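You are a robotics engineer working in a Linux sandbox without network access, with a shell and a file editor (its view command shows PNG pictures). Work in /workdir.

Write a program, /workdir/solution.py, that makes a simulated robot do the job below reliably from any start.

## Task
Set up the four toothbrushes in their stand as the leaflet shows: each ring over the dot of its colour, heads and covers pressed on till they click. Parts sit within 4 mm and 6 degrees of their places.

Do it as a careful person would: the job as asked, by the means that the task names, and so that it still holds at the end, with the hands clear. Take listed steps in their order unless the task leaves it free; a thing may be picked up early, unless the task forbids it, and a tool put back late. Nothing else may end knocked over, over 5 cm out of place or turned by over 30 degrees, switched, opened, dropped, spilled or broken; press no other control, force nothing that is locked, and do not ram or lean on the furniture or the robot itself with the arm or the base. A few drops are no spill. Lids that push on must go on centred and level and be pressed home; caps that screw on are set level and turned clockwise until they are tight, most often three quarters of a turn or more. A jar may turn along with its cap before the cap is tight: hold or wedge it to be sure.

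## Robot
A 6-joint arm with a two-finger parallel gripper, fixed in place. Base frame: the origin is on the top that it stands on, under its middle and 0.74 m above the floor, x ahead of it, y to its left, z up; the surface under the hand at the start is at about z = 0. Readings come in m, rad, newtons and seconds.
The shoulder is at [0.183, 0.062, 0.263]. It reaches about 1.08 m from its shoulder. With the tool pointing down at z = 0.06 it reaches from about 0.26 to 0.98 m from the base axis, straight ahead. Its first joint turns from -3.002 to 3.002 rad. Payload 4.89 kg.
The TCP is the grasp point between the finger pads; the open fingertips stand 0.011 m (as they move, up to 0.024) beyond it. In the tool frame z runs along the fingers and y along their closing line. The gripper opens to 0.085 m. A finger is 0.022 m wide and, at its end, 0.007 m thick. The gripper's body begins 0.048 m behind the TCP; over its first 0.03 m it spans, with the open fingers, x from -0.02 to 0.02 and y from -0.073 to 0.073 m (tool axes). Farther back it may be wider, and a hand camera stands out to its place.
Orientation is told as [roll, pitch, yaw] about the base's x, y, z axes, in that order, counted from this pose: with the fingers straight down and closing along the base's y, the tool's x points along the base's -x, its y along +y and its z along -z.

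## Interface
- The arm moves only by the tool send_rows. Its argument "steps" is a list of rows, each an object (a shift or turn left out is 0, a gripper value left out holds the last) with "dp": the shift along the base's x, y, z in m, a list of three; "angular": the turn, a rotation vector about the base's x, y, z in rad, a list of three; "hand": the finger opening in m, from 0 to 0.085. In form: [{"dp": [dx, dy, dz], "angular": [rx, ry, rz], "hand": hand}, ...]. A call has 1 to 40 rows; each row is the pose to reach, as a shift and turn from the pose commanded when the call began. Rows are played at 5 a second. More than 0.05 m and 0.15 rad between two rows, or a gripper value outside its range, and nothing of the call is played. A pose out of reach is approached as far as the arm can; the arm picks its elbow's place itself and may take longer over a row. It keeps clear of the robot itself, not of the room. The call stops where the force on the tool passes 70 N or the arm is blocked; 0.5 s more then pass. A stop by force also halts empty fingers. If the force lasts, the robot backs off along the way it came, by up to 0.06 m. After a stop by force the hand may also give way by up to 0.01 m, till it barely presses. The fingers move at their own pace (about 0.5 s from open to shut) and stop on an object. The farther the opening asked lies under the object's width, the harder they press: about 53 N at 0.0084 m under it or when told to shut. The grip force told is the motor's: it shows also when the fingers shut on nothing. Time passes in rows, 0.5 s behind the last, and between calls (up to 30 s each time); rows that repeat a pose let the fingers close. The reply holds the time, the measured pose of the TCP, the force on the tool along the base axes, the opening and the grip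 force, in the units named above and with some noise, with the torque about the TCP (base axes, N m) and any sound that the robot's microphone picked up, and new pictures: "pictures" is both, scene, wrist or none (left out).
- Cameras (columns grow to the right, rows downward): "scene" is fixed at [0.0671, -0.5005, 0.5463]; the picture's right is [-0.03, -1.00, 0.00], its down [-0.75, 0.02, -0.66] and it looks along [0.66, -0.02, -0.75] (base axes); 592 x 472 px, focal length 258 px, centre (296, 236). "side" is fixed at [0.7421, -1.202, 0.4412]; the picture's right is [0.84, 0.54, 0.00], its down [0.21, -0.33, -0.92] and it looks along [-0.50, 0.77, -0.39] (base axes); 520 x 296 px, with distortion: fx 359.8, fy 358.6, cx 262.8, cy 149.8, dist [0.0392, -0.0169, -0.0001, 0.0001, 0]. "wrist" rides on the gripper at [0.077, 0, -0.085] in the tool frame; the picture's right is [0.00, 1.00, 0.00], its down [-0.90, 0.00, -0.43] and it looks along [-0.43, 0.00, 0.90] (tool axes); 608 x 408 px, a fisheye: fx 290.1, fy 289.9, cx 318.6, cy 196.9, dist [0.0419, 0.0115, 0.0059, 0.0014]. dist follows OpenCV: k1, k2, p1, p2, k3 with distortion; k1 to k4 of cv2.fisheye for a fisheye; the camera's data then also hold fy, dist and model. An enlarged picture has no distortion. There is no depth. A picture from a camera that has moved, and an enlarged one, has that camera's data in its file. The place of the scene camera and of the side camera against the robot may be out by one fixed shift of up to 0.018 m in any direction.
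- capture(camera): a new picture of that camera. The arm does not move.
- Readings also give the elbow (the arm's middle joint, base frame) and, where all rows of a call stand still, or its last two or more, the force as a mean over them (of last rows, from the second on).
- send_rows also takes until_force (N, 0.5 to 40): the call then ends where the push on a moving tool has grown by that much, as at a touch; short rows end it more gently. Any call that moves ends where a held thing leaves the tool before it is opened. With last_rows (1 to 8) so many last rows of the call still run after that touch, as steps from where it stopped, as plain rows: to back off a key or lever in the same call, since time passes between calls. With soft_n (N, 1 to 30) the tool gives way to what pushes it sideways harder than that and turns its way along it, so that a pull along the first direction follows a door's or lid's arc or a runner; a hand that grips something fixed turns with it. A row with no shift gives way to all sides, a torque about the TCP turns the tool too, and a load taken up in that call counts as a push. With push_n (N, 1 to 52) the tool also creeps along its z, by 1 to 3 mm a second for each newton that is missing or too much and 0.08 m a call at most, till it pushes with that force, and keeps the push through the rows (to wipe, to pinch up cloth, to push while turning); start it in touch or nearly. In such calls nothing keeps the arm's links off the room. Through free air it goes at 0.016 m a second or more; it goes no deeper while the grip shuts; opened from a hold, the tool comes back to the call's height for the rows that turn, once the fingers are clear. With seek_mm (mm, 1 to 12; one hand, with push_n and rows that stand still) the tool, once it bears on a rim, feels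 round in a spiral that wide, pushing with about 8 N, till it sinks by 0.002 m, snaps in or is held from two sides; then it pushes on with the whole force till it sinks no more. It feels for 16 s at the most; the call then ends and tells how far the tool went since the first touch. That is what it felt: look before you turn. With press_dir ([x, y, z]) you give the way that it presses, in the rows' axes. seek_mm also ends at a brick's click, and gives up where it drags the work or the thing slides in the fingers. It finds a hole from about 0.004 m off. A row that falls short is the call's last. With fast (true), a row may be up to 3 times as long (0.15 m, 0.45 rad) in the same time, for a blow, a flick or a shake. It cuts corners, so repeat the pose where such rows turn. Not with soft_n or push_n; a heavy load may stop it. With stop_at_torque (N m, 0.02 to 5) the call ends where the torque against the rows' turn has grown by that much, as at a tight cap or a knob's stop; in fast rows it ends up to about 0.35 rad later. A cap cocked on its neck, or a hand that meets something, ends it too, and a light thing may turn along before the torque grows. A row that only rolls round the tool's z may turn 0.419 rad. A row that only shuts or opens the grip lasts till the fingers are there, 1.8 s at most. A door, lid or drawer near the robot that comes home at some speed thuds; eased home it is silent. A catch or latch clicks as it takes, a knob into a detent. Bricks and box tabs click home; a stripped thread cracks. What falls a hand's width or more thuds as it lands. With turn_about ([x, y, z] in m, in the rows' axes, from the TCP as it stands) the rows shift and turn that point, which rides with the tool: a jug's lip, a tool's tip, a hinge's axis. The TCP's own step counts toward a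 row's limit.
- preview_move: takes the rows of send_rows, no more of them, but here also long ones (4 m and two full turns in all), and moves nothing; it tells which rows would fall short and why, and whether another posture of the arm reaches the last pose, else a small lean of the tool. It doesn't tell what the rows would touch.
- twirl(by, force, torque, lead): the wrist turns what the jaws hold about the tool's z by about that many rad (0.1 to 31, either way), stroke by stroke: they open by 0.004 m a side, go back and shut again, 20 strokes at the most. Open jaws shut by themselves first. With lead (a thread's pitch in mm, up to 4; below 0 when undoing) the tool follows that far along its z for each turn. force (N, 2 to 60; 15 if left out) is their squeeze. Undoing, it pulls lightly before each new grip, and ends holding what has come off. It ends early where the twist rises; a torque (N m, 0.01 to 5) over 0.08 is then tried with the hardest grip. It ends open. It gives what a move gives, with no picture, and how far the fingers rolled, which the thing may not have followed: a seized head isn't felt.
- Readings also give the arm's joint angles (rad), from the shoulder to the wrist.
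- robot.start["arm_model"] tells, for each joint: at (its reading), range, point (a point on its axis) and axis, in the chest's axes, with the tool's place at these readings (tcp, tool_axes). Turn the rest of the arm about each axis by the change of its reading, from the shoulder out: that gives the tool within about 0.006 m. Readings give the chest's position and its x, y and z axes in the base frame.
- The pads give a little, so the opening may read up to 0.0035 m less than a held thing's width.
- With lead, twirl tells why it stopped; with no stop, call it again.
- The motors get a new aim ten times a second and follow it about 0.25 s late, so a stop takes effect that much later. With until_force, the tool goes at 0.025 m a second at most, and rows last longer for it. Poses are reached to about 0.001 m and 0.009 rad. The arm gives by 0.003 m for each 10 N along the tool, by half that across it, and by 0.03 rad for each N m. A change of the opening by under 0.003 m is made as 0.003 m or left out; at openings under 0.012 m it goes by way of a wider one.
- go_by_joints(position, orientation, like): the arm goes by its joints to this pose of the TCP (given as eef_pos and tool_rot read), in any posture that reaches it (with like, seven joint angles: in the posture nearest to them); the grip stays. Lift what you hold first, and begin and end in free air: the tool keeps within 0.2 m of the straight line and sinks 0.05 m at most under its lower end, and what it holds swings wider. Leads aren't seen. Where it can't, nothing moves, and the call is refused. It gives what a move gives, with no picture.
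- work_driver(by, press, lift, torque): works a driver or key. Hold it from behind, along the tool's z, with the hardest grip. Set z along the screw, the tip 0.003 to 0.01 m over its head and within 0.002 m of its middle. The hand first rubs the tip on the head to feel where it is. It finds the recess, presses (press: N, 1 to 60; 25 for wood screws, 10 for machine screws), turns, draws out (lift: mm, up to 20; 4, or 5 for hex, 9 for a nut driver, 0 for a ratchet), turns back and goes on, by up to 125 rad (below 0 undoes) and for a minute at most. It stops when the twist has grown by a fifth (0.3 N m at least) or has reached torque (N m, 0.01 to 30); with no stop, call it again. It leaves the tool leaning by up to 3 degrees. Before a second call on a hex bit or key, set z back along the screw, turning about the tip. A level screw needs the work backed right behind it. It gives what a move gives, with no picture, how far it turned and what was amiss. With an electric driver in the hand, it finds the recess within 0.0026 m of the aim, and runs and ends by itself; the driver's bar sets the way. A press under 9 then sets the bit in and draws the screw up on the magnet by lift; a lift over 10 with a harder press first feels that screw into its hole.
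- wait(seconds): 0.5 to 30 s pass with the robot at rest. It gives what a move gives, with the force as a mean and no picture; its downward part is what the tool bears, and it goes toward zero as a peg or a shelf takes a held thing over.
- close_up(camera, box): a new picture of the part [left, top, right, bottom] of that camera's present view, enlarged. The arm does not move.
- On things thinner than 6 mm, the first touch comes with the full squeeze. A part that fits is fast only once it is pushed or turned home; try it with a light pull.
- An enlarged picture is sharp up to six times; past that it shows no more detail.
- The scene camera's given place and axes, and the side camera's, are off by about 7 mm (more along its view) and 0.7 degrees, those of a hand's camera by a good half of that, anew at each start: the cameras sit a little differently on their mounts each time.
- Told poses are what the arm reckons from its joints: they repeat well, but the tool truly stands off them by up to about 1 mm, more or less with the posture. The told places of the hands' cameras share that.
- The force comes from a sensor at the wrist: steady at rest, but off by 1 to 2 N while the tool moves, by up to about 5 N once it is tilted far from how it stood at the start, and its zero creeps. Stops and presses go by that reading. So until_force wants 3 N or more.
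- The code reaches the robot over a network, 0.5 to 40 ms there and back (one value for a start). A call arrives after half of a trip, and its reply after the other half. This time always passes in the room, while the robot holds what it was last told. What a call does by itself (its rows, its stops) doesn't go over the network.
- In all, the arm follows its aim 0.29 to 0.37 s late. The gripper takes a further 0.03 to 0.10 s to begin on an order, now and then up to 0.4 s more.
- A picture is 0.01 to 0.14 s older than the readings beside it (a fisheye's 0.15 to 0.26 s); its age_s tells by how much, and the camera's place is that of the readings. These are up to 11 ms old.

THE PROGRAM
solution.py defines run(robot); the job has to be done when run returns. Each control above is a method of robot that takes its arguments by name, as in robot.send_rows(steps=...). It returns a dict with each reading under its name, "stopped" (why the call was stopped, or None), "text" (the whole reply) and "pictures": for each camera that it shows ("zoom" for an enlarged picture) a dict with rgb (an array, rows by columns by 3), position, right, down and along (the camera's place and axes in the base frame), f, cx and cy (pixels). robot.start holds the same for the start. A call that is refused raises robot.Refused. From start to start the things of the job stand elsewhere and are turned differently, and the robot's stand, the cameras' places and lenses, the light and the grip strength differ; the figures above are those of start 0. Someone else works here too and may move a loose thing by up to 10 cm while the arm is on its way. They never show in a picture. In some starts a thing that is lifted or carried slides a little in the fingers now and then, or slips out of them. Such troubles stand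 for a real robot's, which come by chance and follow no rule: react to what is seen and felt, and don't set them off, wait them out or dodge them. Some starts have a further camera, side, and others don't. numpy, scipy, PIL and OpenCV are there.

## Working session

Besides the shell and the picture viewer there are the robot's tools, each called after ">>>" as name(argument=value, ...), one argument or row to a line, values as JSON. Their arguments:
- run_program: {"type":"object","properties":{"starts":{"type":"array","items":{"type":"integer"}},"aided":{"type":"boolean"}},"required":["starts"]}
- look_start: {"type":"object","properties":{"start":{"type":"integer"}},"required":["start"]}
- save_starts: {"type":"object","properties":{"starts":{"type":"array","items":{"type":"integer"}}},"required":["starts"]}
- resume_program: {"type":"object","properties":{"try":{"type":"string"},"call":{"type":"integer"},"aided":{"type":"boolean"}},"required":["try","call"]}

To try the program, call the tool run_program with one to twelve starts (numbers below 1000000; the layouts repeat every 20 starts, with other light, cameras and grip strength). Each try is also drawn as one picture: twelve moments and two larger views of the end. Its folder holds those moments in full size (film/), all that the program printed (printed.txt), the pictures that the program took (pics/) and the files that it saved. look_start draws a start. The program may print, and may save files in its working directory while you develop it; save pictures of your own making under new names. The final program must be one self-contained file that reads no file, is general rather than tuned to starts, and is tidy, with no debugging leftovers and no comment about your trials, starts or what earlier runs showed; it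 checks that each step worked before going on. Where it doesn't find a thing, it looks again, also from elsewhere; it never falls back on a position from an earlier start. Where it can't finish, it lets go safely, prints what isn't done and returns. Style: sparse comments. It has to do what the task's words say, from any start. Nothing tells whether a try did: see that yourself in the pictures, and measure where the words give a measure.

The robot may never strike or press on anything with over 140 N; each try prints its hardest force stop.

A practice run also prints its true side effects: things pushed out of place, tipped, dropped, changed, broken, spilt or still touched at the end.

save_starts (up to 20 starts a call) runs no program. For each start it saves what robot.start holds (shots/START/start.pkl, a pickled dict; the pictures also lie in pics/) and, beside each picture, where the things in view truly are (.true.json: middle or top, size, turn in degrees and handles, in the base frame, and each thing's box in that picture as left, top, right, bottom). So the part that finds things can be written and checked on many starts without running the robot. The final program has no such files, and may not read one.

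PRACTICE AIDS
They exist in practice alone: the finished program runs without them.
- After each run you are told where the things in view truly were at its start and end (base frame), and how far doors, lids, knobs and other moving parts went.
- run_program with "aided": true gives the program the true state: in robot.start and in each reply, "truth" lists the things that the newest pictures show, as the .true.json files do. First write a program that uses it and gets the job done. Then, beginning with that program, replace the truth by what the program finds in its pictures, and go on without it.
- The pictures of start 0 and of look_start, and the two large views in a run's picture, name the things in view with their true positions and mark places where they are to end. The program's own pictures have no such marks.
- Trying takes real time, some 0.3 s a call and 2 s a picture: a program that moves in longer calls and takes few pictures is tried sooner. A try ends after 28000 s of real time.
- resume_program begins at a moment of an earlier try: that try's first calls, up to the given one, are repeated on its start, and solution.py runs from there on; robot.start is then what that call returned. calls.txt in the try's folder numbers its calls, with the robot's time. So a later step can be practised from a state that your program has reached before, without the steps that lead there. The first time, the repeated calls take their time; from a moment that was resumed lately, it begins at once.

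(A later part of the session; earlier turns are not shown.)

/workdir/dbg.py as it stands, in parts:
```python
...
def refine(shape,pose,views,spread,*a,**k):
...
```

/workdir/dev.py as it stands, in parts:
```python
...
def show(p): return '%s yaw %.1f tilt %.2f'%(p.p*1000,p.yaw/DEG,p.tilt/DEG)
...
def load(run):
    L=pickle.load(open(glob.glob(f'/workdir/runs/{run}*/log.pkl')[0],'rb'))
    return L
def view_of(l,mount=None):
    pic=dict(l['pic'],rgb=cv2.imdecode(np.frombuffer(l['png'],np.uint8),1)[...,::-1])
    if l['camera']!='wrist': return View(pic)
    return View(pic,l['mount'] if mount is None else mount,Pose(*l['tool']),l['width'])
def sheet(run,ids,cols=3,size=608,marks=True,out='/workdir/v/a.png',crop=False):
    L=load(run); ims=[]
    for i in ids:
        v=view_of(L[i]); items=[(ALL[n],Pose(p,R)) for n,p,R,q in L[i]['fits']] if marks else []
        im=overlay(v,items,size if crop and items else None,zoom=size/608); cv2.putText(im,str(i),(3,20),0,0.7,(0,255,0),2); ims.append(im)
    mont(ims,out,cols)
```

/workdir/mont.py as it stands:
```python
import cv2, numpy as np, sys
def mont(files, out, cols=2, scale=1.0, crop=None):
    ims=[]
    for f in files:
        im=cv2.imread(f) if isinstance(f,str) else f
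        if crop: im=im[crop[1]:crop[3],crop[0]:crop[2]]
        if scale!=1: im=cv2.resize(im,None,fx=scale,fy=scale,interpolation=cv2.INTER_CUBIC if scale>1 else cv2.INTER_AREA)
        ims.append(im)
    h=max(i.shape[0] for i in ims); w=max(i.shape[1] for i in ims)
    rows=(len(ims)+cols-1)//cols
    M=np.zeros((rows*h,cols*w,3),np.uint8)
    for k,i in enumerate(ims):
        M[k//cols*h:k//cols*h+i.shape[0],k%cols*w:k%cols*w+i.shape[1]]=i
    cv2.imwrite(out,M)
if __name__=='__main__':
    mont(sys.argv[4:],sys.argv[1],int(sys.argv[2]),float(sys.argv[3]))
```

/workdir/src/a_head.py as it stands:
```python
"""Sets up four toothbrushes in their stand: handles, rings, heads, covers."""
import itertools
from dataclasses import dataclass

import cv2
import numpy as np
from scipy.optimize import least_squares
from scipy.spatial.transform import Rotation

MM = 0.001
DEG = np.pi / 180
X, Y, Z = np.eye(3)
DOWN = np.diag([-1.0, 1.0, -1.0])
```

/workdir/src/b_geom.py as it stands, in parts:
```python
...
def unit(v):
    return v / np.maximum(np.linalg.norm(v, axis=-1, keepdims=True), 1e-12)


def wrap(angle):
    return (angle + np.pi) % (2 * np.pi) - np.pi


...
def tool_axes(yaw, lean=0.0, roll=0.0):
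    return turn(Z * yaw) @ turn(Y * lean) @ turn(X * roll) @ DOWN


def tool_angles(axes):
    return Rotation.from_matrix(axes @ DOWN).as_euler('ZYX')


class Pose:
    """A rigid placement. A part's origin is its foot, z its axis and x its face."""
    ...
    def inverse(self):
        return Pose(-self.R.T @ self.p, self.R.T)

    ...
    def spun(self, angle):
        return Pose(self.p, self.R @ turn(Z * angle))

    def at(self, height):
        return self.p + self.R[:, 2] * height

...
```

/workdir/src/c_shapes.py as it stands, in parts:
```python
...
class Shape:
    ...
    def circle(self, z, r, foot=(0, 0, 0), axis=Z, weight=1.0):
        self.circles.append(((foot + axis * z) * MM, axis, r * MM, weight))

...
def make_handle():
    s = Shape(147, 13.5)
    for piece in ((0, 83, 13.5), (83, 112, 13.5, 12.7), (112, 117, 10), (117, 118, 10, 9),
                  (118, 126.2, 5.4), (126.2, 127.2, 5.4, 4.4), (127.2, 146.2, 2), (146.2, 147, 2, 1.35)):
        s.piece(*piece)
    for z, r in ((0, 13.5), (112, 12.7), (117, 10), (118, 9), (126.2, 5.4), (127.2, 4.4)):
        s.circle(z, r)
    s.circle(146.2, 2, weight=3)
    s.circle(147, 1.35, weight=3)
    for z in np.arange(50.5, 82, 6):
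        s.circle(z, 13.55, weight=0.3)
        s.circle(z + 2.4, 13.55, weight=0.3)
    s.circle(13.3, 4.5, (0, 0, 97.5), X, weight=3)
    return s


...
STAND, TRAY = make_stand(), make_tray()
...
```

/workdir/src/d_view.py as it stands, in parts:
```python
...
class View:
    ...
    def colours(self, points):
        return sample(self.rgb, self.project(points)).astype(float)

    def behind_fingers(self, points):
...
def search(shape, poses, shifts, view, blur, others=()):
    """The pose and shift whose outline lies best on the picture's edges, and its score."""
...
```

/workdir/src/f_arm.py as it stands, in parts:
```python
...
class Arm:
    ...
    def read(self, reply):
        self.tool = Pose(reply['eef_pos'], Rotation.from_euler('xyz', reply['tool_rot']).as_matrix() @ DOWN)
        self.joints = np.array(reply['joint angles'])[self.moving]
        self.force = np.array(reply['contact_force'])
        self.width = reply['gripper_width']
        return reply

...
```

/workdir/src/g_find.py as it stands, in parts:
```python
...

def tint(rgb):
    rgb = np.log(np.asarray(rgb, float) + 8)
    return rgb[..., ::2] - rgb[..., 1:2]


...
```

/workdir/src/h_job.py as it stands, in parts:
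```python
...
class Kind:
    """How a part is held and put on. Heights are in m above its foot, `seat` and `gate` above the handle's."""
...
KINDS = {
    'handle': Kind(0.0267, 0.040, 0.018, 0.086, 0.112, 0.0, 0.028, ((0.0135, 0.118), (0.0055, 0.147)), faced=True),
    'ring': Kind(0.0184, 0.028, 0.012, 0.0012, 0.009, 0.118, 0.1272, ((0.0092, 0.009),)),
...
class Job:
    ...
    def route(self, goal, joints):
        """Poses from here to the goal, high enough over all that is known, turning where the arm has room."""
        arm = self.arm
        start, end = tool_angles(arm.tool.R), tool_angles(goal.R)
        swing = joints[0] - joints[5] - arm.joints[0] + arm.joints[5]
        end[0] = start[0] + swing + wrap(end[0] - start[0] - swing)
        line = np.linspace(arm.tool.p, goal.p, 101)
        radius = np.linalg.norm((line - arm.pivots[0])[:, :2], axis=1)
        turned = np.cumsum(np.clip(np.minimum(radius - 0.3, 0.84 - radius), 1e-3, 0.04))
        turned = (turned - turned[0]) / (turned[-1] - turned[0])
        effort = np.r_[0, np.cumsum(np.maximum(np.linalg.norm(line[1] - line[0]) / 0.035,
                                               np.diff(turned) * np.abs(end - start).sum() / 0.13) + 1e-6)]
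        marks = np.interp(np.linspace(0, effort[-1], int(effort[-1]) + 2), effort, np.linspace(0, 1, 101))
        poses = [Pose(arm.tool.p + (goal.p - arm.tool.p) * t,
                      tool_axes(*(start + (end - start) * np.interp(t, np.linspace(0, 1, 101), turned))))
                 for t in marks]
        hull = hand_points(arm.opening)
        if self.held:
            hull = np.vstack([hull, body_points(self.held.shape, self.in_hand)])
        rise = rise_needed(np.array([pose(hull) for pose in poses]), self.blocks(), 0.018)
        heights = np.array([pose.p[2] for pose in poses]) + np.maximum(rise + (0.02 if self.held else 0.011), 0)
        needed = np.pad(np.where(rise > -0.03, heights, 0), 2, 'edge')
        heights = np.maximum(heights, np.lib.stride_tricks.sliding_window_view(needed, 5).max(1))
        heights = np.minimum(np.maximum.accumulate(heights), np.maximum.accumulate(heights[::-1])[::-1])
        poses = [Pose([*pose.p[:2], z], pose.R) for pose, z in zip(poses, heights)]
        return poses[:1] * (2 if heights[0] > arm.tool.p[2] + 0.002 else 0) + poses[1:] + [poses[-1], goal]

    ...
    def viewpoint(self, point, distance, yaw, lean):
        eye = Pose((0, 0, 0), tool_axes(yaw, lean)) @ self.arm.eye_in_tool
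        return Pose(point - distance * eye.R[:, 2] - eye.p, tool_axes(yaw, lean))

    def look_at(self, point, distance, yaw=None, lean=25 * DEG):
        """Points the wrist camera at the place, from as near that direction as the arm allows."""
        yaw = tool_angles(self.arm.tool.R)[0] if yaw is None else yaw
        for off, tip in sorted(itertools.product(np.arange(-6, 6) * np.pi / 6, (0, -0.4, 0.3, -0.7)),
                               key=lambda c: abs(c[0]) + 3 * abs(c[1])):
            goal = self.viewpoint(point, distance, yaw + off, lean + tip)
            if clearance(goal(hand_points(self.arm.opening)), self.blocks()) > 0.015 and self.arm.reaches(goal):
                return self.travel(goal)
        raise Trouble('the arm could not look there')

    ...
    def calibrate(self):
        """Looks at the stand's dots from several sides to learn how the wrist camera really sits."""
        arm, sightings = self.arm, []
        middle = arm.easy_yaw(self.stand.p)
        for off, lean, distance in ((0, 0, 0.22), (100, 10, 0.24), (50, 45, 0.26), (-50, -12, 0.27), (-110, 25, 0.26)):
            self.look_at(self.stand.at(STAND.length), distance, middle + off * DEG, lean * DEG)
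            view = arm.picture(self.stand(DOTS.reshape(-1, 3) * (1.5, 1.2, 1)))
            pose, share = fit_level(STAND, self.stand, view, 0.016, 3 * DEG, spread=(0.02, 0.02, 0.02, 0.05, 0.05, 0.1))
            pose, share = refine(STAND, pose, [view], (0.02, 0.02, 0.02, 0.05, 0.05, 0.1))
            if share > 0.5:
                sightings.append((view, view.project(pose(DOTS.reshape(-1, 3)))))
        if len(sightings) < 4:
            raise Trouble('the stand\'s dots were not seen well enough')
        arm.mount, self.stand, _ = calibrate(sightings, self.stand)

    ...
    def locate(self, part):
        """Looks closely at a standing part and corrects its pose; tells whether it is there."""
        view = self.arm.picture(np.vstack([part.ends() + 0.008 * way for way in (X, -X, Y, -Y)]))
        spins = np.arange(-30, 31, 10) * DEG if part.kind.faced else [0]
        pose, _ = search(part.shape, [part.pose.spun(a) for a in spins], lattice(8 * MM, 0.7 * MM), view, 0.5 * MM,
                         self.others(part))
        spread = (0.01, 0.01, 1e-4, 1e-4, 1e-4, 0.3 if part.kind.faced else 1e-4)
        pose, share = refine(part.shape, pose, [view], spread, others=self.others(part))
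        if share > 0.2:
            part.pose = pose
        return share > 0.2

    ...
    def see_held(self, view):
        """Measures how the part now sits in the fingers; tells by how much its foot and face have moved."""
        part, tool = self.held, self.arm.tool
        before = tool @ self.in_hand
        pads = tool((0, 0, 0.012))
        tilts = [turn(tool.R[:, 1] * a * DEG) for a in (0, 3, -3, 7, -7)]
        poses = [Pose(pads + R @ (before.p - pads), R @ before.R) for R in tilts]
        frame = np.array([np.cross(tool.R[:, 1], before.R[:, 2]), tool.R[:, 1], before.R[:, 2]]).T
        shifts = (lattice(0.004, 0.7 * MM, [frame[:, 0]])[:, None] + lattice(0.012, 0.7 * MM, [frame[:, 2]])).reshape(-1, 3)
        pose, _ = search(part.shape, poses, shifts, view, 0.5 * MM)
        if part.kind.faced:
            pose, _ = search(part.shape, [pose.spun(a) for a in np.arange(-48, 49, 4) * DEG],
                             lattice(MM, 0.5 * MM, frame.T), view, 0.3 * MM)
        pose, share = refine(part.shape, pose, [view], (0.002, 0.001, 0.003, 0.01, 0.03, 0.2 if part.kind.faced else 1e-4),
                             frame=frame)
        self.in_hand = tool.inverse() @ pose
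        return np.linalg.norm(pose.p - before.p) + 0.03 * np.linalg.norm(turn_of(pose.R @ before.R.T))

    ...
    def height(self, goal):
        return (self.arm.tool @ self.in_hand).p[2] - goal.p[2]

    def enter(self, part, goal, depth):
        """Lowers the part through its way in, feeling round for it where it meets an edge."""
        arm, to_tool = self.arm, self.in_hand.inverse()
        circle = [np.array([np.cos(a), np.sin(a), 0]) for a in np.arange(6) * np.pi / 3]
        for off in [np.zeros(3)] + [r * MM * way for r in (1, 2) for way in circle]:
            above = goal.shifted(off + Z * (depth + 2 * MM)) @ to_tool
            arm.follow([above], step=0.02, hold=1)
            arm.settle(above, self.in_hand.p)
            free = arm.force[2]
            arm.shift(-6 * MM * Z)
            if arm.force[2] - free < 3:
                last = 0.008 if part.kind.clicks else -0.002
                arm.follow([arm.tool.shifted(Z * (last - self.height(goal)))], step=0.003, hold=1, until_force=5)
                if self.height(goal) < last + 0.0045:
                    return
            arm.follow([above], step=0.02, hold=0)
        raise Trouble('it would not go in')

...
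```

```bash
cd /workdir && wc -l solution.py && cut -c1-170 runs/013_start0/trace.txt | head -230
```

```text
1169 solution.py
  0  > work
  0   > survey
  0    > find_stand
  1     . 16 rows [ 373.5 -513.4  227.8] F [0.4 0.4 1.1] w 85.3  
  2     picture 0
  2     fit stand [ 348.6 -479.     0. ] yaw -67.0 tilt 0.0 share 0.90 | err [-2.4  2.   0.3] yaw 180.0 (tilt 0)
  2    > calibrate
  3     . 7 rows [ 342.6 -462.4  150.2] F [ 0.2 -0.1 -0.2] w 85.3  
  4     picture 1
  4     fit stand [ 348.9 -478.5   -0.7] yaw 112.6 tilt 0.8 share 0.97 | err [-1.8  2.6 -0.5] yaw -0.4 (tilt 0)
  4     fit stand [ 348.9 -478.5   -0.7] yaw 112.6 tilt 0.8 share 0.97 | err [-1.8  2.7 -0.5] yaw -0.4 (tilt 0)
  5     . 18 rows [ 345.4 -480.   171.5] F [-0.5  0.1  0.2] w 85.3  
  6     picture 2
  6     fit stand [ 350.  -482.5    0.1] yaw 112.8 tilt 1.0 share 0.97 | err [-1.3 -1.2  0.4] yaw -0.2 (tilt 0)
  6     fit stand [ 350.  -482.5    0.1] yaw 112.8 tilt 1.1 share 0.97 | err [-1.3 -1.2  0.4] yaw -0.2 (tilt 0)
  7     . 15 rows [ 425.8 -507.1  167.8] F [-1.9 -1.1  2. ] w 85.3  
  8     picture 3
  8     fit stand [ 349.  -481.2    1.5] yaw 113.2 tilt 0.7 share 0.97 | err [-2.   0.   1.7] yaw 0.2 (tilt 0)
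  8     fit stand [ 349.  -481.2    1.5] yaw 113.2 tilt 0.7 share 0.97 | err [-2.   0.   1.7] yaw 0.2 (tilt 0)
  9     . 25 rows [ 384.3 -416.7  183.9] F [-0.1 -0.2  0. ] w 85.3  
 10     picture 4
 10     fit stand [ 350.4 -476.9   -0.7] yaw 112.4 tilt 0.8 share 0.97 | err [-0.4  4.  -0.4] yaw -0.6 (tilt 0)
 10     fit stand [ 350.4 -476.9   -0.7] yaw 112.4 tilt 0.8 share 0.97 | err [-0.4  4.  -0.4] yaw -0.6 (tilt 0)
 11     . 17 rows [ 317.2 -480.   187.7] F [1.4 0.5 0. ] w 85.3  
 12     picture 5
 12     fit stand [ 353.4 -478.2    1. ] yaw 113.1 tilt 0.7 share 0.98 | err [2.4 2.6 1.3] yaw 0.1 (tilt 0)
 12     fit stand [ 353.4 -478.2    1. ] yaw 113.1 tilt 0.7 share 0.98 | err [2.4 2.6 1.3] yaw 0.1 (tilt 0)
 12     mount [0.  0.8 0.5] [-2.1  2.3  0.9] [ 351.1 -480.    -0.2] yaw 112.5 tilt 0.0 rms 0.12
 12    > find_trays
 13     . 22 rows [ 317.8 -245.6  226.1] F [-0.4 -0.9  0.8] w 85.3  
 14     . 6 rows [ 317.5 -214.   230.6] F [-1.3 -1.2  1.1] w 85.3  
 15     picture 6
 15     fit tray [ 286.7 -210.9   -0. ] yaw 0.3 tilt 0.0 share 0.51 
 15     fit tray [ 284.7 -211.3   -0. ] yaw 0.9 tilt 0.0 share 0.42 
 16     . 20 rows [ 313.4 -793.2  231. ] F [-1.2  0.1  0.5] w 85.3  
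 17     picture 7
 17     fit tray [ 283.4 -788.7   -0. ] yaw 0.0 tilt 0.0 share 0.51 
 17     fit tray [ 283.4 -788.7   -0. ] yaw -0.0 tilt 0.0 share 0.51 
 17   > pick handle
 17    > plan_grip handle
 17     = grip [  0.   0. 110.] [-135.    0.    0.]
 18    . 25 rows [ 245.  -699.   189.9] F [ 0.2  0.5 -0.3] w 40.5  
 18    > locate handle
 19     picture 8
 19     fit handle [ 246.8 -699.2    4.4] yaw -38.0 tilt 0.0 share 0.49 | err [-0.2  0.8 -0.1] yaw -38.0 (tilt 0)
 19     = True
 19    > plan_grip handle
 19     = grip [  0.   0. 110.] [180.   0.   0.]
 20    . 15 rows [ 246.8 -699.4  189.5] F [-0.1  0.3  0.3] w 40.5  
 20    > locate handle
 21     picture 9
 21     fit handle [ 246.9 -699.7    4.4] yaw -3.5 tilt 0.0 share 0.48 | err [-0.1  0.3 -0.1] yaw -3.5 (tilt 0)
 21     = True
 21    > plan_grip handle
 21     = grip [  0.   0. 110.] [-135.    0.    0.]
 22    . 14 rows [ 247.8 -699.3  189.2] F [-0.3  0.2 -0.1] w 40.5  
 22    > locate handle
 23     picture 10
 23     fit handle [ 247.  -699.2    4.4] yaw -38.3 tilt 0.0 share 0.48 | err [ 0.   0.8 -0.1] yaw -38.3 (tilt 0)
 23     = True
 24    . 5 rows [ 246.7 -699.4  188.6] F [-0.8  0.   0.4] w 40.5  
 25    . 16 rows [ 246.8 -699.7  114.3] F [-0.3 -0.3  0.5] w 40.5  
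 26    . 3 rows [ 246.8 -699.8  114.7] F [-0.1  0.3  0.7] w 26.5  
 26   > put handle 0
 27    . 26 rows [ 433.6 -445.8  174.9] F [ 0.3 -0.9 -0.8] w 26.5  
 28    picture 11
 28    > see_held 
 28     fit handle [ 434.9 -446.8   61.8] yaw 150.9 tilt 0.5 share 0.59 | err [ 0.5  0.7 -2.7] yaw 0.9 (tilt 0)
 28     = 0.0234
 28    > see_target handle 0 
 28     fit stand [ 353.1 -479.7   -0.2] yaw 112.5 tilt 0.0 share 0.93 | err [2.1 1.3 0.1] yaw -0.5 (tilt 0)
 28     = [0. 0. 0.]
 29    . 9 rows [ 434.3 -445.4  176.1] F [ 0.2 -0.1 -0.4] w 26.5  
 30    picture 12
 30    > see_held 
 30     fit handle [ 435.2 -446.4   63.3] yaw 112.5 tilt 0.4 share 0.60 | err [-0.  -0.  -2.2] yaw 0.5 (tilt 0)
 30     = 0.0006
 30    > see_target handle 0 
 30     fit stand [ 352.7 -479.8   -0.2] yaw 112.4 tilt 0.0 share 0.97 | err [1.7 1.2 0.1] yaw -0.6 (tilt 0)
 30     = [0. 0. 0.]
 30    > enter handle 0.0280
 31     . 3 rows [ 433.5 -445.7  151.2] F [ 0.1  0.2 -1. ] w 26.5  
 32     . 2 rows [ 433.5 -445.7  145.2] F [-0.8 -0.1 -0.5] w 26.5  
 33     . 10 rows [ 433.9 -445.8  118.9] F [ 0.8 -0.1 -0.6] w 26.5  
 33    > release handle 0
 34     . 3 rows [ 433.9 -445.8  118.8] F [ 0.5 -0.4  0.3] w 40.5  
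 35     . 5 rows [ 433.5 -445.2  194.1] F [-0.2 -0.2 -0.1] w 40.5  
 35     > locate handle
 36      picture 13
 36      fit handle [ 434.1 -445.4    7.8] yaw 111.9 tilt 0.0 share 0.54 | err [-0.9  0.6 -0.7] yaw -0.1 (tilt 0)
 36      = True
 36   > pick handle
 36    > plan_grip handle
 36     = grip [  0.   0. 110.] [-135.    0.    0.]
 37    . 14 rows [ 245.2 -759.   188.2] F [-0.2 -0.2  0.3] w 40.5  
 37    > locate handle
 38     picture 14
 38     fit handle [ 246.6 -759.3    4.4] yaw -38.2 tilt 0.0 share 0.49 | err [-0.4  0.7 -0.1] yaw -38.2 (tilt 0)
 38     = True
 38    > plan_grip handle
 38     = grip [ -2.6   1.5 110. ] [150.   0.   0.]
 39    . 19 rows [ 245.7 -756.5  190.4] F [-0.5 -0.3 -0.5] w 40.5  
 39    > locate handle
 40     picture 15
 40     fit handle [ 246.7 -759.5    4.4] yaw -8.9 tilt 0.0 share 0.50 | err [-0.3  0.5 -0.1] yaw -8.9 (tilt 0)
 40     = True
 40    > plan_grip handle
 40     = grip [  0.   0. 110.] [-135.    0.    0.]
 41    . 18 rows [ 246.8 -759.5  189.2] F [-0.8  0.2  0. ] w 40.5  
 41    > locate handle
 42     picture 16
 42     fit handle [ 246.9 -759.5    4.4] yaw 3.1 tilt 0.0 share 0.51 | err [-0.1  0.5 -0.1] yaw 3.1 (tilt 0)
 42     = True
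 43    . 2 rows [ 246.7 -759.4  189.1] F [-0.1 -0.4  0.2] w 40.5  
 44    . 16 rows [ 246.6 -759.7  114.1] F [-0.2 -0.2  0.5] w 40.5  
 45    . 3 rows [ 246.6 -759.7  114.4] F [-0.1 -0.2  1. ] w 26.7  
 45   > put handle 1
 46    . 20 rows [ 381.1 -467.8  173.9] F [ 0.2 -0.1 -0.8] w 26.7  
 47    picture 17
 47    > see_held 
 47     fit handle [ 381.6 -467.9   61.4] yaw 112.3 tilt 0.1 share 0.56 | err [ 0.5  0.9 -3.1] yaw 3.3 (tilt 0)
 47     = 0.0029
 47    > see_target handle 1 
 47     fit stand [ 352.1 -479.9   -0.2] yaw 112.5 tilt 0.0 share 0.96 | err [1.1 1.1 0.1] yaw -0.5 (tilt 0)
 47     = [0. 0. 0.]
 47    > enter handle 0.0280
 48     . 3 rows [ 378.5 -468.9  150.7] F [ 0.   0.1 -0.5] w 26.7  
 49     . 2 rows [ 379.8 -467.6  150.3] F [-0.1 -0.3 -0.5] w 26.7  
 50     . 2 rows [ 379.9 -467.7  144.4] F [-0.3 -0.3 -0.5] w 26.7  
 51     . 10 rows [ 379.7 -467.7  117.8] F [0.1 0.1 0.2] w 26.7  
 51    > release handle 1
 52     . 3 rows [ 379.7 -467.7  117.8] F [-0.4  0.3  0.5] w 40.5  
 53     . 5 rows [ 379.7 -467.5  192.6] F [-0.3  0.7 -0.4] w 40.5  
 53     > locate handle
 54      picture 18
 54      fit handle [ 379.1 -468.2    7.8] yaw 99.8 tilt 0.0 share 0.48 | err [ 0.1  0.8 -0.7] yaw -9.2 (tilt 0)
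 54      = True
 54   > pick handle
 54    > plan_grip handle
 54     = grip [  0.   0. 110.] [-135.    0.    0.]
 55    . 19 rows [ 246.1 -818.6  189.7] F [0.2 0.2 0.7] w 40.5  
 55    > locate handle
 56     picture 19
 56     fit handle [ 246.7 -819.7    4.4] yaw -37.6 tilt 0.0 share 0.51 | err [-0.3  0.3 -0.1] yaw -37.6 (tilt 0)
 56     = True
 56    > plan_grip handle
 56     = grip [ -2.6   1.5 110. ] [150.   0.   0.]
 57    . 19 rows [ 245.3 -817.3  189.3] F [-0.2  0.3  0. ] w 40.5  
 57    > locate handle
 58     picture 20
 58     fit handle [ 246.5 -819.6    4.4] yaw -9.5 tilt 0.0 share 0.51 | err [-0.5  0.4 -0.1] yaw -9.5 (tilt 0)
 58     = True
 58    > plan_grip handle
 58     = grip [  0.   0. 110.] [-135.    0.    0.]
 59    . 17 rows [ 246.5 -819.5  189.4] F [-0.4 -0.3  0.1] w 40.5  
 59    > locate handle
 60     picture 21
 60     fit handle [ 246.6 -819.8    4.4] yaw 2.0 tilt 0.0 share 0.48 | err [-0.4  0.2 -0.1] yaw 2.0 (tilt 0)
 60     = True
 61    . 2 rows [ 246.5 -819.5  189.3] F [0.1 0.5 0.6] w 40.5  
 62    . 16 rows [ 246.4 -820.   114.6] F [-0.4 -0.2  0.8] w 40.5  
 63    . 3 rows [ 246.5 -820.2  115.3] F [0.1 0.5 3.1] w 26.7  
 63   > put handle 2
 64    . 21 rows [ 325.8 -491.5  174.5] F [-0.1 -0.4 -1.1] w 26.7  
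 65    picture 22
 65    > see_held 
 65     fit handle [ 325.3 -492.5   61.2] yaw 114.0 tilt 0.7 share 0.54 | err [-0.3  0.3 -2.3] yaw 4.0 (tilt 1)
 65     = 0.0034
 65    > see_target handle 2 
 65     fit stand [ 351.3 -480.4   -0.2] yaw 112.5 tilt 0.0 share 0.94 | err [0.3 0.6 0.1] yaw -0.5 (tilt 0)
 65     = [0. 0. 0.]
 66    . 6 rows [ 323.6 -491.2  177.2] F [-0.4  0.  -0.3] w 26.7  
 67    picture 23
 67    > see_held 
 67     fit handle [ 323.1 -491.5   63.5] yaw 112.2 tilt 0.7 share 0.57 | err [ 0.   0.6 -3. ] yaw 3.2 (tilt 1)
 67     = 0.0009
 67    > see_target handle 2 
 67     fit stand [ 351.3 -480.3   -0.2] yaw 112.5 tilt 0.0 share 0.93 | err [0.3 0.7 0.1] yaw -0.5 (tilt 0)
 67     = [0. 0. 0.]
 67    > enter handle 0.0280
 68     . 3 rows [ 323.9 -491.4  151.7] F [-0.3 -0.4 -0.4] w 26.7  
 69     . 2 rows [ 322.8 -491.2  151.5] F [-0.1 -0.9 -0.7] w 26.7  
 70     . 2 rows [ 322.6 -491.3  145.8] F [ 0.2 -0.9 -1.1] w 26.7  
 71     . 10 rows [ 321.8 -491.4  119.6] F [-0.1 -0.4 -0.3] w 26.7  
 71    > release handle 2
 72     . 3 rows [ 321.8 -491.3  119.6] F [ 0.3 -0.3  0.3] w 40.5  
 73     . 5 rows [ 322.  -491.2  194.5] F [-0.2 -0.3  0. ] w 40.5  
 73     > locate handle
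 74      picture 24
 74      fit handle [ 322.6 -491.3    7.8] yaw 115.8 tilt 0.0 share 0.49 | err [-0.4  0.7 -0.7] yaw 5.8 (tilt 0)
 74      = True
 74   > pick handle
 74    > plan_grip handle
 74     = grip [  0.   0. 110.] [-135.    0.    0.]
 75    . 21 rows [ 244.9 -878.5  189.6] F [-0.7 -0.3  0.3] w 40.5  
 75    > locate handle
 76     picture 25
 76     fit handle [ 246.5 -879.5    4.4] yaw -37.7 tilt 0.0 share 0.50 | err [-0.5 -0.5 -0.1] yaw -37.7 (tilt 0)
 76     = True
 76    > plan_grip handle
 76     = grip [  0.   0. 110.] [-135.    0.    0.]
 77    . 9 rows [ 246.9 -879.7  189.3] F [ 0.1 -0.6  0.4] w 40.5  
 77    > locate handle
 78     picture 26
 78     fit handle [ 246.6 -879.6    4.4] yaw -70.8 tilt 0.0 share 0.51 | err [-0.4 -0.6 -0.1] yaw -70.8 (tilt 0)
 78     = True
 78    > plan_grip handle
 78     = grip [  0.   0. 110.] [-135.    0.    0.]
 79    . 8 rows [ 247.  -879.7  189.2] F [-0.2 -0.2 -0.3] w 40.5  
 79    > locate handle
 80     picture 27
 80     fit handle [ 246.4 -879.7    4.4] yaw -102.8 tilt 0.0 share 0.52 | err [-0.6 -0.7 -0.1] yaw -102.8 (tilt 0)
 80     = True
 81    . 5 rows [ 246.4 -879.6  188.8] F [-0.2  0.  -0.3] w 40.5  
 82    . 16 rows [ 245.9 -879.3  114.5] F [-0.3 -0.1  0.2] w 40.5  
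 83    . 3 rows [ 245.9 -879.4  114.7] F [-0.4 -0.6 -0.1] w 26.5  
 83   > put handle 3
 84    . 25 rows [ 264.7 -593.7  167.3] F [-0.5 -0.8 -0.8] w 26.5  
 85    . 11 rows [ 269.3 -515.7  174.6] F [ 0.   0.4 -0.6] w 26.5  
 86    picture 28
 86    > see_held 
 86     fit handle [ 271.4 -516.8   61.3] yaw 71.6 tilt 0.6 share 0.56 | err [ 1.9  0.8 -3.3] yaw -143.4 (tilt 0)
 86     = 0.0254
 86    > see_target handle 3 
 86     fit stand [ 350.6 -480.7   -0.1] yaw 112.5 tilt 0.0 share 0.93 | err [-0.4  0.3  0.1] yaw -0.5 (tilt 0)
 86     = [0. 0. 0.]
 87    . 9 rows [ 268.4 -515.   177.1] F [-0.8 -0.4 -1.2] w 26.5  
 88    picture 29
 88    > see_held 
 88     fit handle [ 268.4 -514.7   64.6] yaw 92.9 tilt 0.2 share 0.50 | err [ 0.6  1.2 -2.9] yaw -163.1 (tilt 1)
```

```bash
cd /workdir && tail -n +231 runs/013_start0/trace.txt | cut -c1-170 | head -42; python3 -c "
from dev import *
sheet('013',[8,9,12,13,17,32],size=600)"
```

```text
 88     = 0.0121
 88    > see_target handle 3 
 88     fit stand [ 350.6 -480.5   -0.1] yaw 112.6 tilt 0.0 share 0.68 | err [-0.4  0.5  0.1] yaw -0.4 (tilt 0)
 88     = [0. 0. 0.]
 89    . 6 rows [ 268.5 -515.   176.3] F [-0.2 -0.5 -1.1] w 26.5  
 90    picture 30
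 90    > see_held 
 90     fit handle [ 269.  -514.2   63.5] yaw 68.4 tilt 0.2 share 0.49 | err [ 0.9  1.6 -3. ] yaw 153.4 (tilt 1)
 90     = 0.0241
 90    > see_target handle 3 
 90     fit stand [ 350.3 -480.2   -0.1] yaw 112.5 tilt 0.0 share 0.89 | err [-0.7  0.8  0.1] yaw -0.5 (tilt 0)
 90     = [0. 0. 0.]
 90    > enter handle 0.0280
 91     . 7 rows [ 268.5 -514.7  150.6] F [-0.4  0.2 -1.5] w 26.5  
 92     . 2 rows [ 268.5 -514.5  144.8] F [-0.3 -0.6 -0.5] w 26.5  
 93     . 10 rows [ 268.3 -514.6  119.1] F [ 0.3  0.3 -0.6] w 26.5  
 93    > release handle 3
 94     . 3 rows [ 268.3 -514.6  119.1] F [0.  0.1 0. ] w 40.5  
 95     . 5 rows [ 268.3 -513.9  193.8] F [ 0.2 -0.2 -0.5] w 40.5  
 95     > locate handle
 96      picture 31
 96      fit handle [ 268.5 -515.1    7.9] yaw 122.6 tilt 0.0 share 0.51 | err [-0.5  0.9 -0.6] yaw 162.6 (tilt 0)
 96      = True
 96   > find_rings
 97    . 19 rows [ 375.  -788.8  190.8] F [-1.1 -0.5  0.5] w 40.5  
 98    picture 32
 98   > pick bluering
 98    > plan_grip bluering
 98     = grip [ 0.   0.  25.6] [180.   0.   0.]
 99    . 24 rows [ 376.9 -789.6  181. ] F [-1.7 -0.5  1.2] w 28.5  
100    . 25 rows [ 376.8 -788.5  178. ] F [-1.2 -0.4  1.3] w 28.5  
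101    . 24 rows [ 375.8 -787.   175.8] F [-0.9 -1.1  0.5] w 28.5  
101    ! Trouble('the arm could not get there')
101   ! Trouble('the arm could not get there')
101  Traceback (most recent call last):
  File "solution.py", line 1166, in run
    try: _run(_Robot(robot))
         ~~~~^^^^^^^^^^^^^^^
  File "solution.py", line 1104, in run
    Job(robot).work()
    ~~~~~~~~~~~~~~~^^
  File "solution.py", line 1153, in g
```

View /workdir/v/a.png

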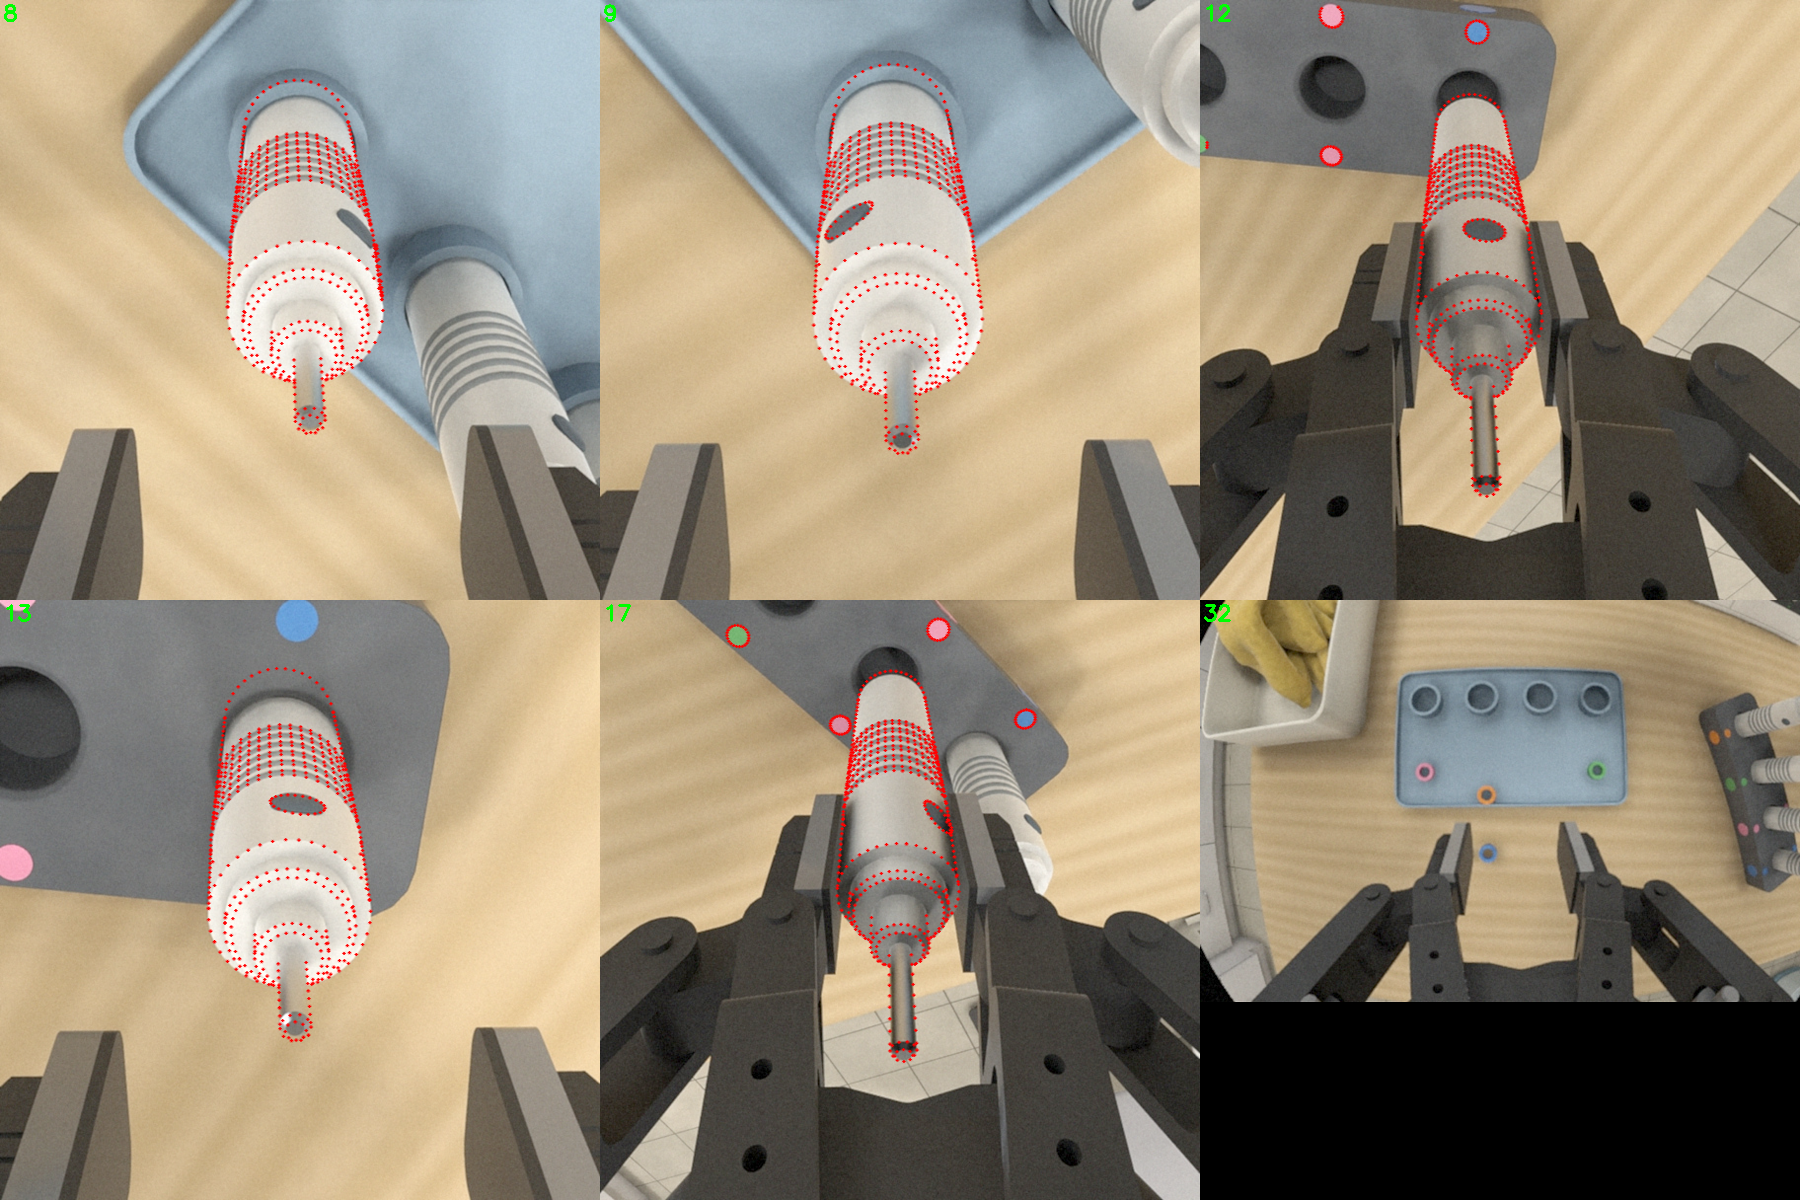

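```bash
cd /workdir && cat > ed.py <<'EOF'
def sub(f,a,b,count=1):
    p='/workdir/src/'+f; s=open(p).read()
    assert s.count(a)>=1,(f,a)
    assert count!=1 or s.count(a)==1,(f,a,s.count(a))
    open(p,'w').write(s.replace(a,b))
def between(f,a,b,new):
    p='/workdir/src/'+f; s=open(p).read()
    i=s.index(a); j=s.index(b,i+1) if b else len(s)
    open(p,'w').write(s[:i]+new+s[j:])
EOF
python3 - <<'EOF'
from ed import *
between('h_job.py',"        line = np.linspace(arm.tool.p, goal.p, 101)","        hull = hand_points",'''        sweep = np.abs(end - start).sum()
        hub = (arm.tool.p + goal.p) / 2
        if sweep > 0.4:
            out = (hub - arm.pivots[0]) * (1, 1, 0)
            hub = hub - out + unit(out) * np.clip(np.linalg.norm(out), 0.42, 0.7)
        line = np.vstack([np.linspace(arm.tool.p, hub, 50, endpoint=False), np.linspace(hub, goal.p, 51)])
        radius = np.linalg.norm((line[1:] - arm.pivots[0])[:, :2], axis=1)
        turns = np.clip(np.minimum(radius - 0.36, 0.76 - radius), 1e-3, 0.04)
        turns /= turns.sum()
        effort = np.maximum(np.linalg.norm(np.diff(line, axis=0), axis=1) / 0.04, turns * sweep / 0.135) + 1e-6
        table = np.c_[line, start + np.r_[0, np.cumsum(turns)][:, None] * (end - start)]
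        marks = np.linspace(0, effort.sum(), int(effort.sum()) + 2)
        poses = [Pose(row[:3], tool_axes(*row[3:])) for row in interp1d(np.r_[0, np.cumsum(effort)], table.T,
                                                                        fill_value='extrapolate')(marks).T]
''')
sub('a_head.py',"from scipy.optimize","from scipy.interpolate import interp1d\nfrom scipy.optimize")
sub('h_job.py',"Kind(0.0267, 0.040, 0.018, 0.086, 0.112, 0.0, 0.028, ((0.0135, 0.118), (0.0055, 0.147)), faced=True)","Kind(0.0267, 0.037, 0.018, 0.086, 0.112, 0.0, 0.028, ((0.0135, 0.113), (0.01, 0.128), (0.002, 0.147)), faced=True)")
sub('h_job.py',"        return Pose(point - distance * eye.R[:, 2] - eye.p, tool_axes(yaw, lean))","        return Pose(point - distance * eye.R @ unit(np.array([0, -0.15, 1])) - eye.p, tool_axes(yaw, lean))")
sub('h_job.py',"lean=25 * DEG):","lean=15 * DEG):")
sub('h_job.py',"        yaw = tool_angles(self.arm.tool.R)[0] if yaw is None else yaw\n","        yaw = tool_angles(self.arm.tool.R)[0] if yaw is None else yaw\n        if not self.held:\n            self.arm.opening = 0.085\n")
sub('h_job.py',"((0, 0, 0.22), (100, 10, 0.24), (50, 45, 0.26), (-50, -12, 0.27), (-110, 25, 0.26))","((0, 0, 0.22), (100, 5, 0.24), (50, 40, 0.26), (-50, -15, 0.27), (-110, 20, 0.26))")
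sub('h_job.py',"            pose, share = refine(STAND, pose, [view], (0.02, 0.02, 0.02, 0.05, 0.05, 0.1))\n","")
sub('c_shapes.py',"    s.circle(13.3, 4.5, (0, 0, 97.5), X, weight=3)\n","")
sub('g_find.py',"def tint(rgb):",'''def see_button(pose, view):
    """The handle's pose spun so that its face is where the dark button shows; None where it does not show."""
    angles = np.arange(-180, 180) * DEG
    out = np.c_[np.cos(angles), np.sin(angles), 0 * angles]
    points = pose((13.3 * out[:, None] + np.array([89.5, 96.5, 97.5, 98.5, 105.5])[:, None] * Z) * MM)
    light = view.colours(points).sum(-1) + 10
    dark = 1 - light[:, 1:4].mean(1) / light[:, ::4].mean(1)
    seen = (out @ unit(pose.inverse()(view.pose.p) * (1, 1, 0)) > 0.42) & ~view.behind_fingers(points).any(1)
    button = np.clip((19.5 * DEG - np.abs(wrap(angles[:, None] - angles))) / (3 * DEG) + 0.5, 0, 1)[:, seen]
    gain = (button @ dark[seen]) / np.sqrt((button ** 2).sum(1) + 1e-9)
    best = gain.argmax()
    return pose.spun(angles[best]) if gain[best] > 1.1 else None


def tint(rgb):''')
sub('h_job.py','''        spins = np.arange(-30, 31, 10) * DEG if part.kind.faced else [0]''','''        spins = np.arange(-30, 31, 10) * DEG if part.name == 'head' else [0]''')
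sub('h_job.py','''        if share > 0.2:
            part.pose = pose''','''        if share > 0.2:
            part.pose = part.name == 'handle' and see_button(pose, view) or pose''')
sub('h_job.py','''        if part.kind.faced:
            pose, _ = search(part.shape, [pose.spun''','''        if part.name == 'head':
            pose, _ = search(part.shape, [pose.spun''')
sub('h_job.py','''        self.in_hand = tool.inverse() @ pose
''','''        pose = part.name == 'handle' and see_button(pose, view) or pose
        self.in_hand = tool.inverse() @ pose
''')
sub('h_job.py',"last = 0.008 if part.kind.clicks else -0.002","last = 0.008 if part.kind.clicks else -0.004")
sub('h_job.py',"if self.height(goal) < last + 0.0045:","if self.height(goal) < max(last, -0.002) + 0.0045:")
EOF
cat > t5.py <<'EOF'
from dev import *
L=load('013')
for i,l in enumerate(L):
    for n,p,R,q in l['fits']:
        if n=='handle':
            pose=Pose(p,R); t=min([t for t in l['truth'] if 'handle' in t['name']],key=lambda t:np.linalg.norm(t['centre']-pose.at(0.07)))
            v=view_of(l); b=see_button(pose,v)
            eye=v.pose.p-p
            print(i,b and round(wrap(b.yaw+np.pi/2-t['yaw']*DEG)/DEG,1),'from',round(wrap(np.arctan2(eye[1],eye[0])+np.pi/2-t['yaw']*DEG)/DEG),end=' | ')
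EOF
python3 t5.py; python3 build.py dbg.py
```

```text
8 1.0 from 48 | 9 -0.5 from -36 | 10 0.7 from 43 | 11 -0.1 from 8 | 12 0.5 from 9 | 13 -0.1 from 10 | 14 0.8 from 48 | 15 -1.9 from -67 | 16 0.1 from 38 | 17 0.3 from 50 | 18 0.8 from 49 | 19 0.4 from 48 | 20 -1.5 from -66 | 21 1.0 from 37 | 22 1.0 from 48 | 23 0.2 from 49 | 24 0.8 from 49 | 25 0.3 from 48 | 26 0.2 from 9 | 27 -0.8 from -24 | 28 0.7 from -56 | 29 -1.1 from -55 | 30 0.4 from -54 | 31 -0.4 from -55 | 
```

>>> run_program(
  starts=[0],
  aided=true,
)

```text
start 0: the program ran to its end; ended at 238 s after 135 calls; force stops 0; side effects: none; picture: runs/014_start0/film.png
truly, at the start (base frame, m): toothbrush stand middle [0.351, -0.481, 0.018], turned -157.0 degrees; toothbrush handle middle [0.247, -0.88, 0.078], turned 90.0 degrees; blue marker ring middle [0.409, -0.815, 0.004], turned 111.0 degrees; toothbrush handle middle [0.247, -0.82, 0.078], turned 90.0 degrees; pink marker ring middle [0.323, -0.88, 0.008], turned 90.0 degrees; toothbrush handle middle [0.247, -0.76, 0.078], turned 90.0 degrees; green marker ring middle [0.323, -0.7, 0.008], turned 90.0 degrees; toothbrush handle middle [0.247, -0.7, 0.078], turned 90.0 degrees; orange marker ring middle [0.348, -0.815, 0.008], turned -17.0 degrees; sonic brush head middle [0.324, -0.3, 0.037], turned 90.0 degrees; travel cover middle [0.247, -0.3, 0.047], turned 90.0 degrees; sonic brush head middle [0.324, -0.24, 0.037], turned 90.0 degrees; travel cover middle [0.247, -0.24, 0.047], turned 90.0 degrees; sonic brush head middle [0.324, -0.18, 0.037], turned 90.0 degrees; travel cover middle [0.247, -0.18, 0.047], turned 90.0 degrees; sonic brush head middle [0.324, -0.12, 0.037], turned 90.0 degrees
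truly, at the end (base frame, m): toothbrush stand middle [0.351, -0.481, 0.018], turned -157.0 degrees; toothbrush handle middle [0.268, -0.516, 0.082], turned -158.0 degrees; blue marker ring middle [0.435, -0.446, 0.13], turned 146.0 degrees; toothbrush handle middle [0.323, -0.492, 0.082], turned -158.0 degrees; pink marker ring middle [0.38, -0.469, 0.13], turned 173.0 degrees; toothbrush handle middle [0.38, -0.469, 0.082], turned -157.0 degrees; green marker ring middle [0.323, -0.491, 0.13], turned -173.0 degrees; toothbrush handle middle [0.434, -0.446, 0.082], turned -157.0 degrees; orange marker ring middle [0.348, -0.815, 0.008], turned -17.0 degrees; sonic brush head middle [0.324, -0.3, 0.037], turned 90.0 degrees; travel cover middle [0.247, -0.3, 0.047], turned 90.0 degrees; sonic brush head middle [0.324, -0.24, 0.037], turned 90.0 degrees; travel cover middle [0.247, -0.24, 0.047], turned 90.0 degrees; sonic brush head middle [0.324, -0.18, 0.037], turned 90.0 degrees; travel cover middle [0.247, -0.18, 0.047], turned 90.0 degrees; sonic brush head middle [0.324, -0.12, 0.037], turned 90.0 degrees
^^^^^^^^^^^^^
  File "solution.py", line 1124, in run
    Job(robot).work()
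    ~~~~~~~~~~~~~~~^^
  File "solution.py", line 1173, in g
    out=f(s,*a,**k)
  File "solution.py", line 1118, in work
    self.pick(part, self.home(part, place))
    ~~~~~~~~~^^^^^^^^^^^^^^^^^^^^^^^^^^^^^^
  File "solution.py", line 1173, in g
    out=f(s,*a,**k)
  File "solution.py", line 986, in pick
    grip, before = self.plan_grip(part, goal), part.pose
                   ~~~~~~~~~~~~~~^^^^^^^^^^^^
  File "solution.py", line 1173, in g
    out=f(s,*a,**k)
  File "solution.py", line 980, in plan_grip
    raise Trouble('there is no way to take hold of it')
<run_path>.Trouble: there is no way to take hold of it

real 267 s, cpu 18 s, pictures 39
```

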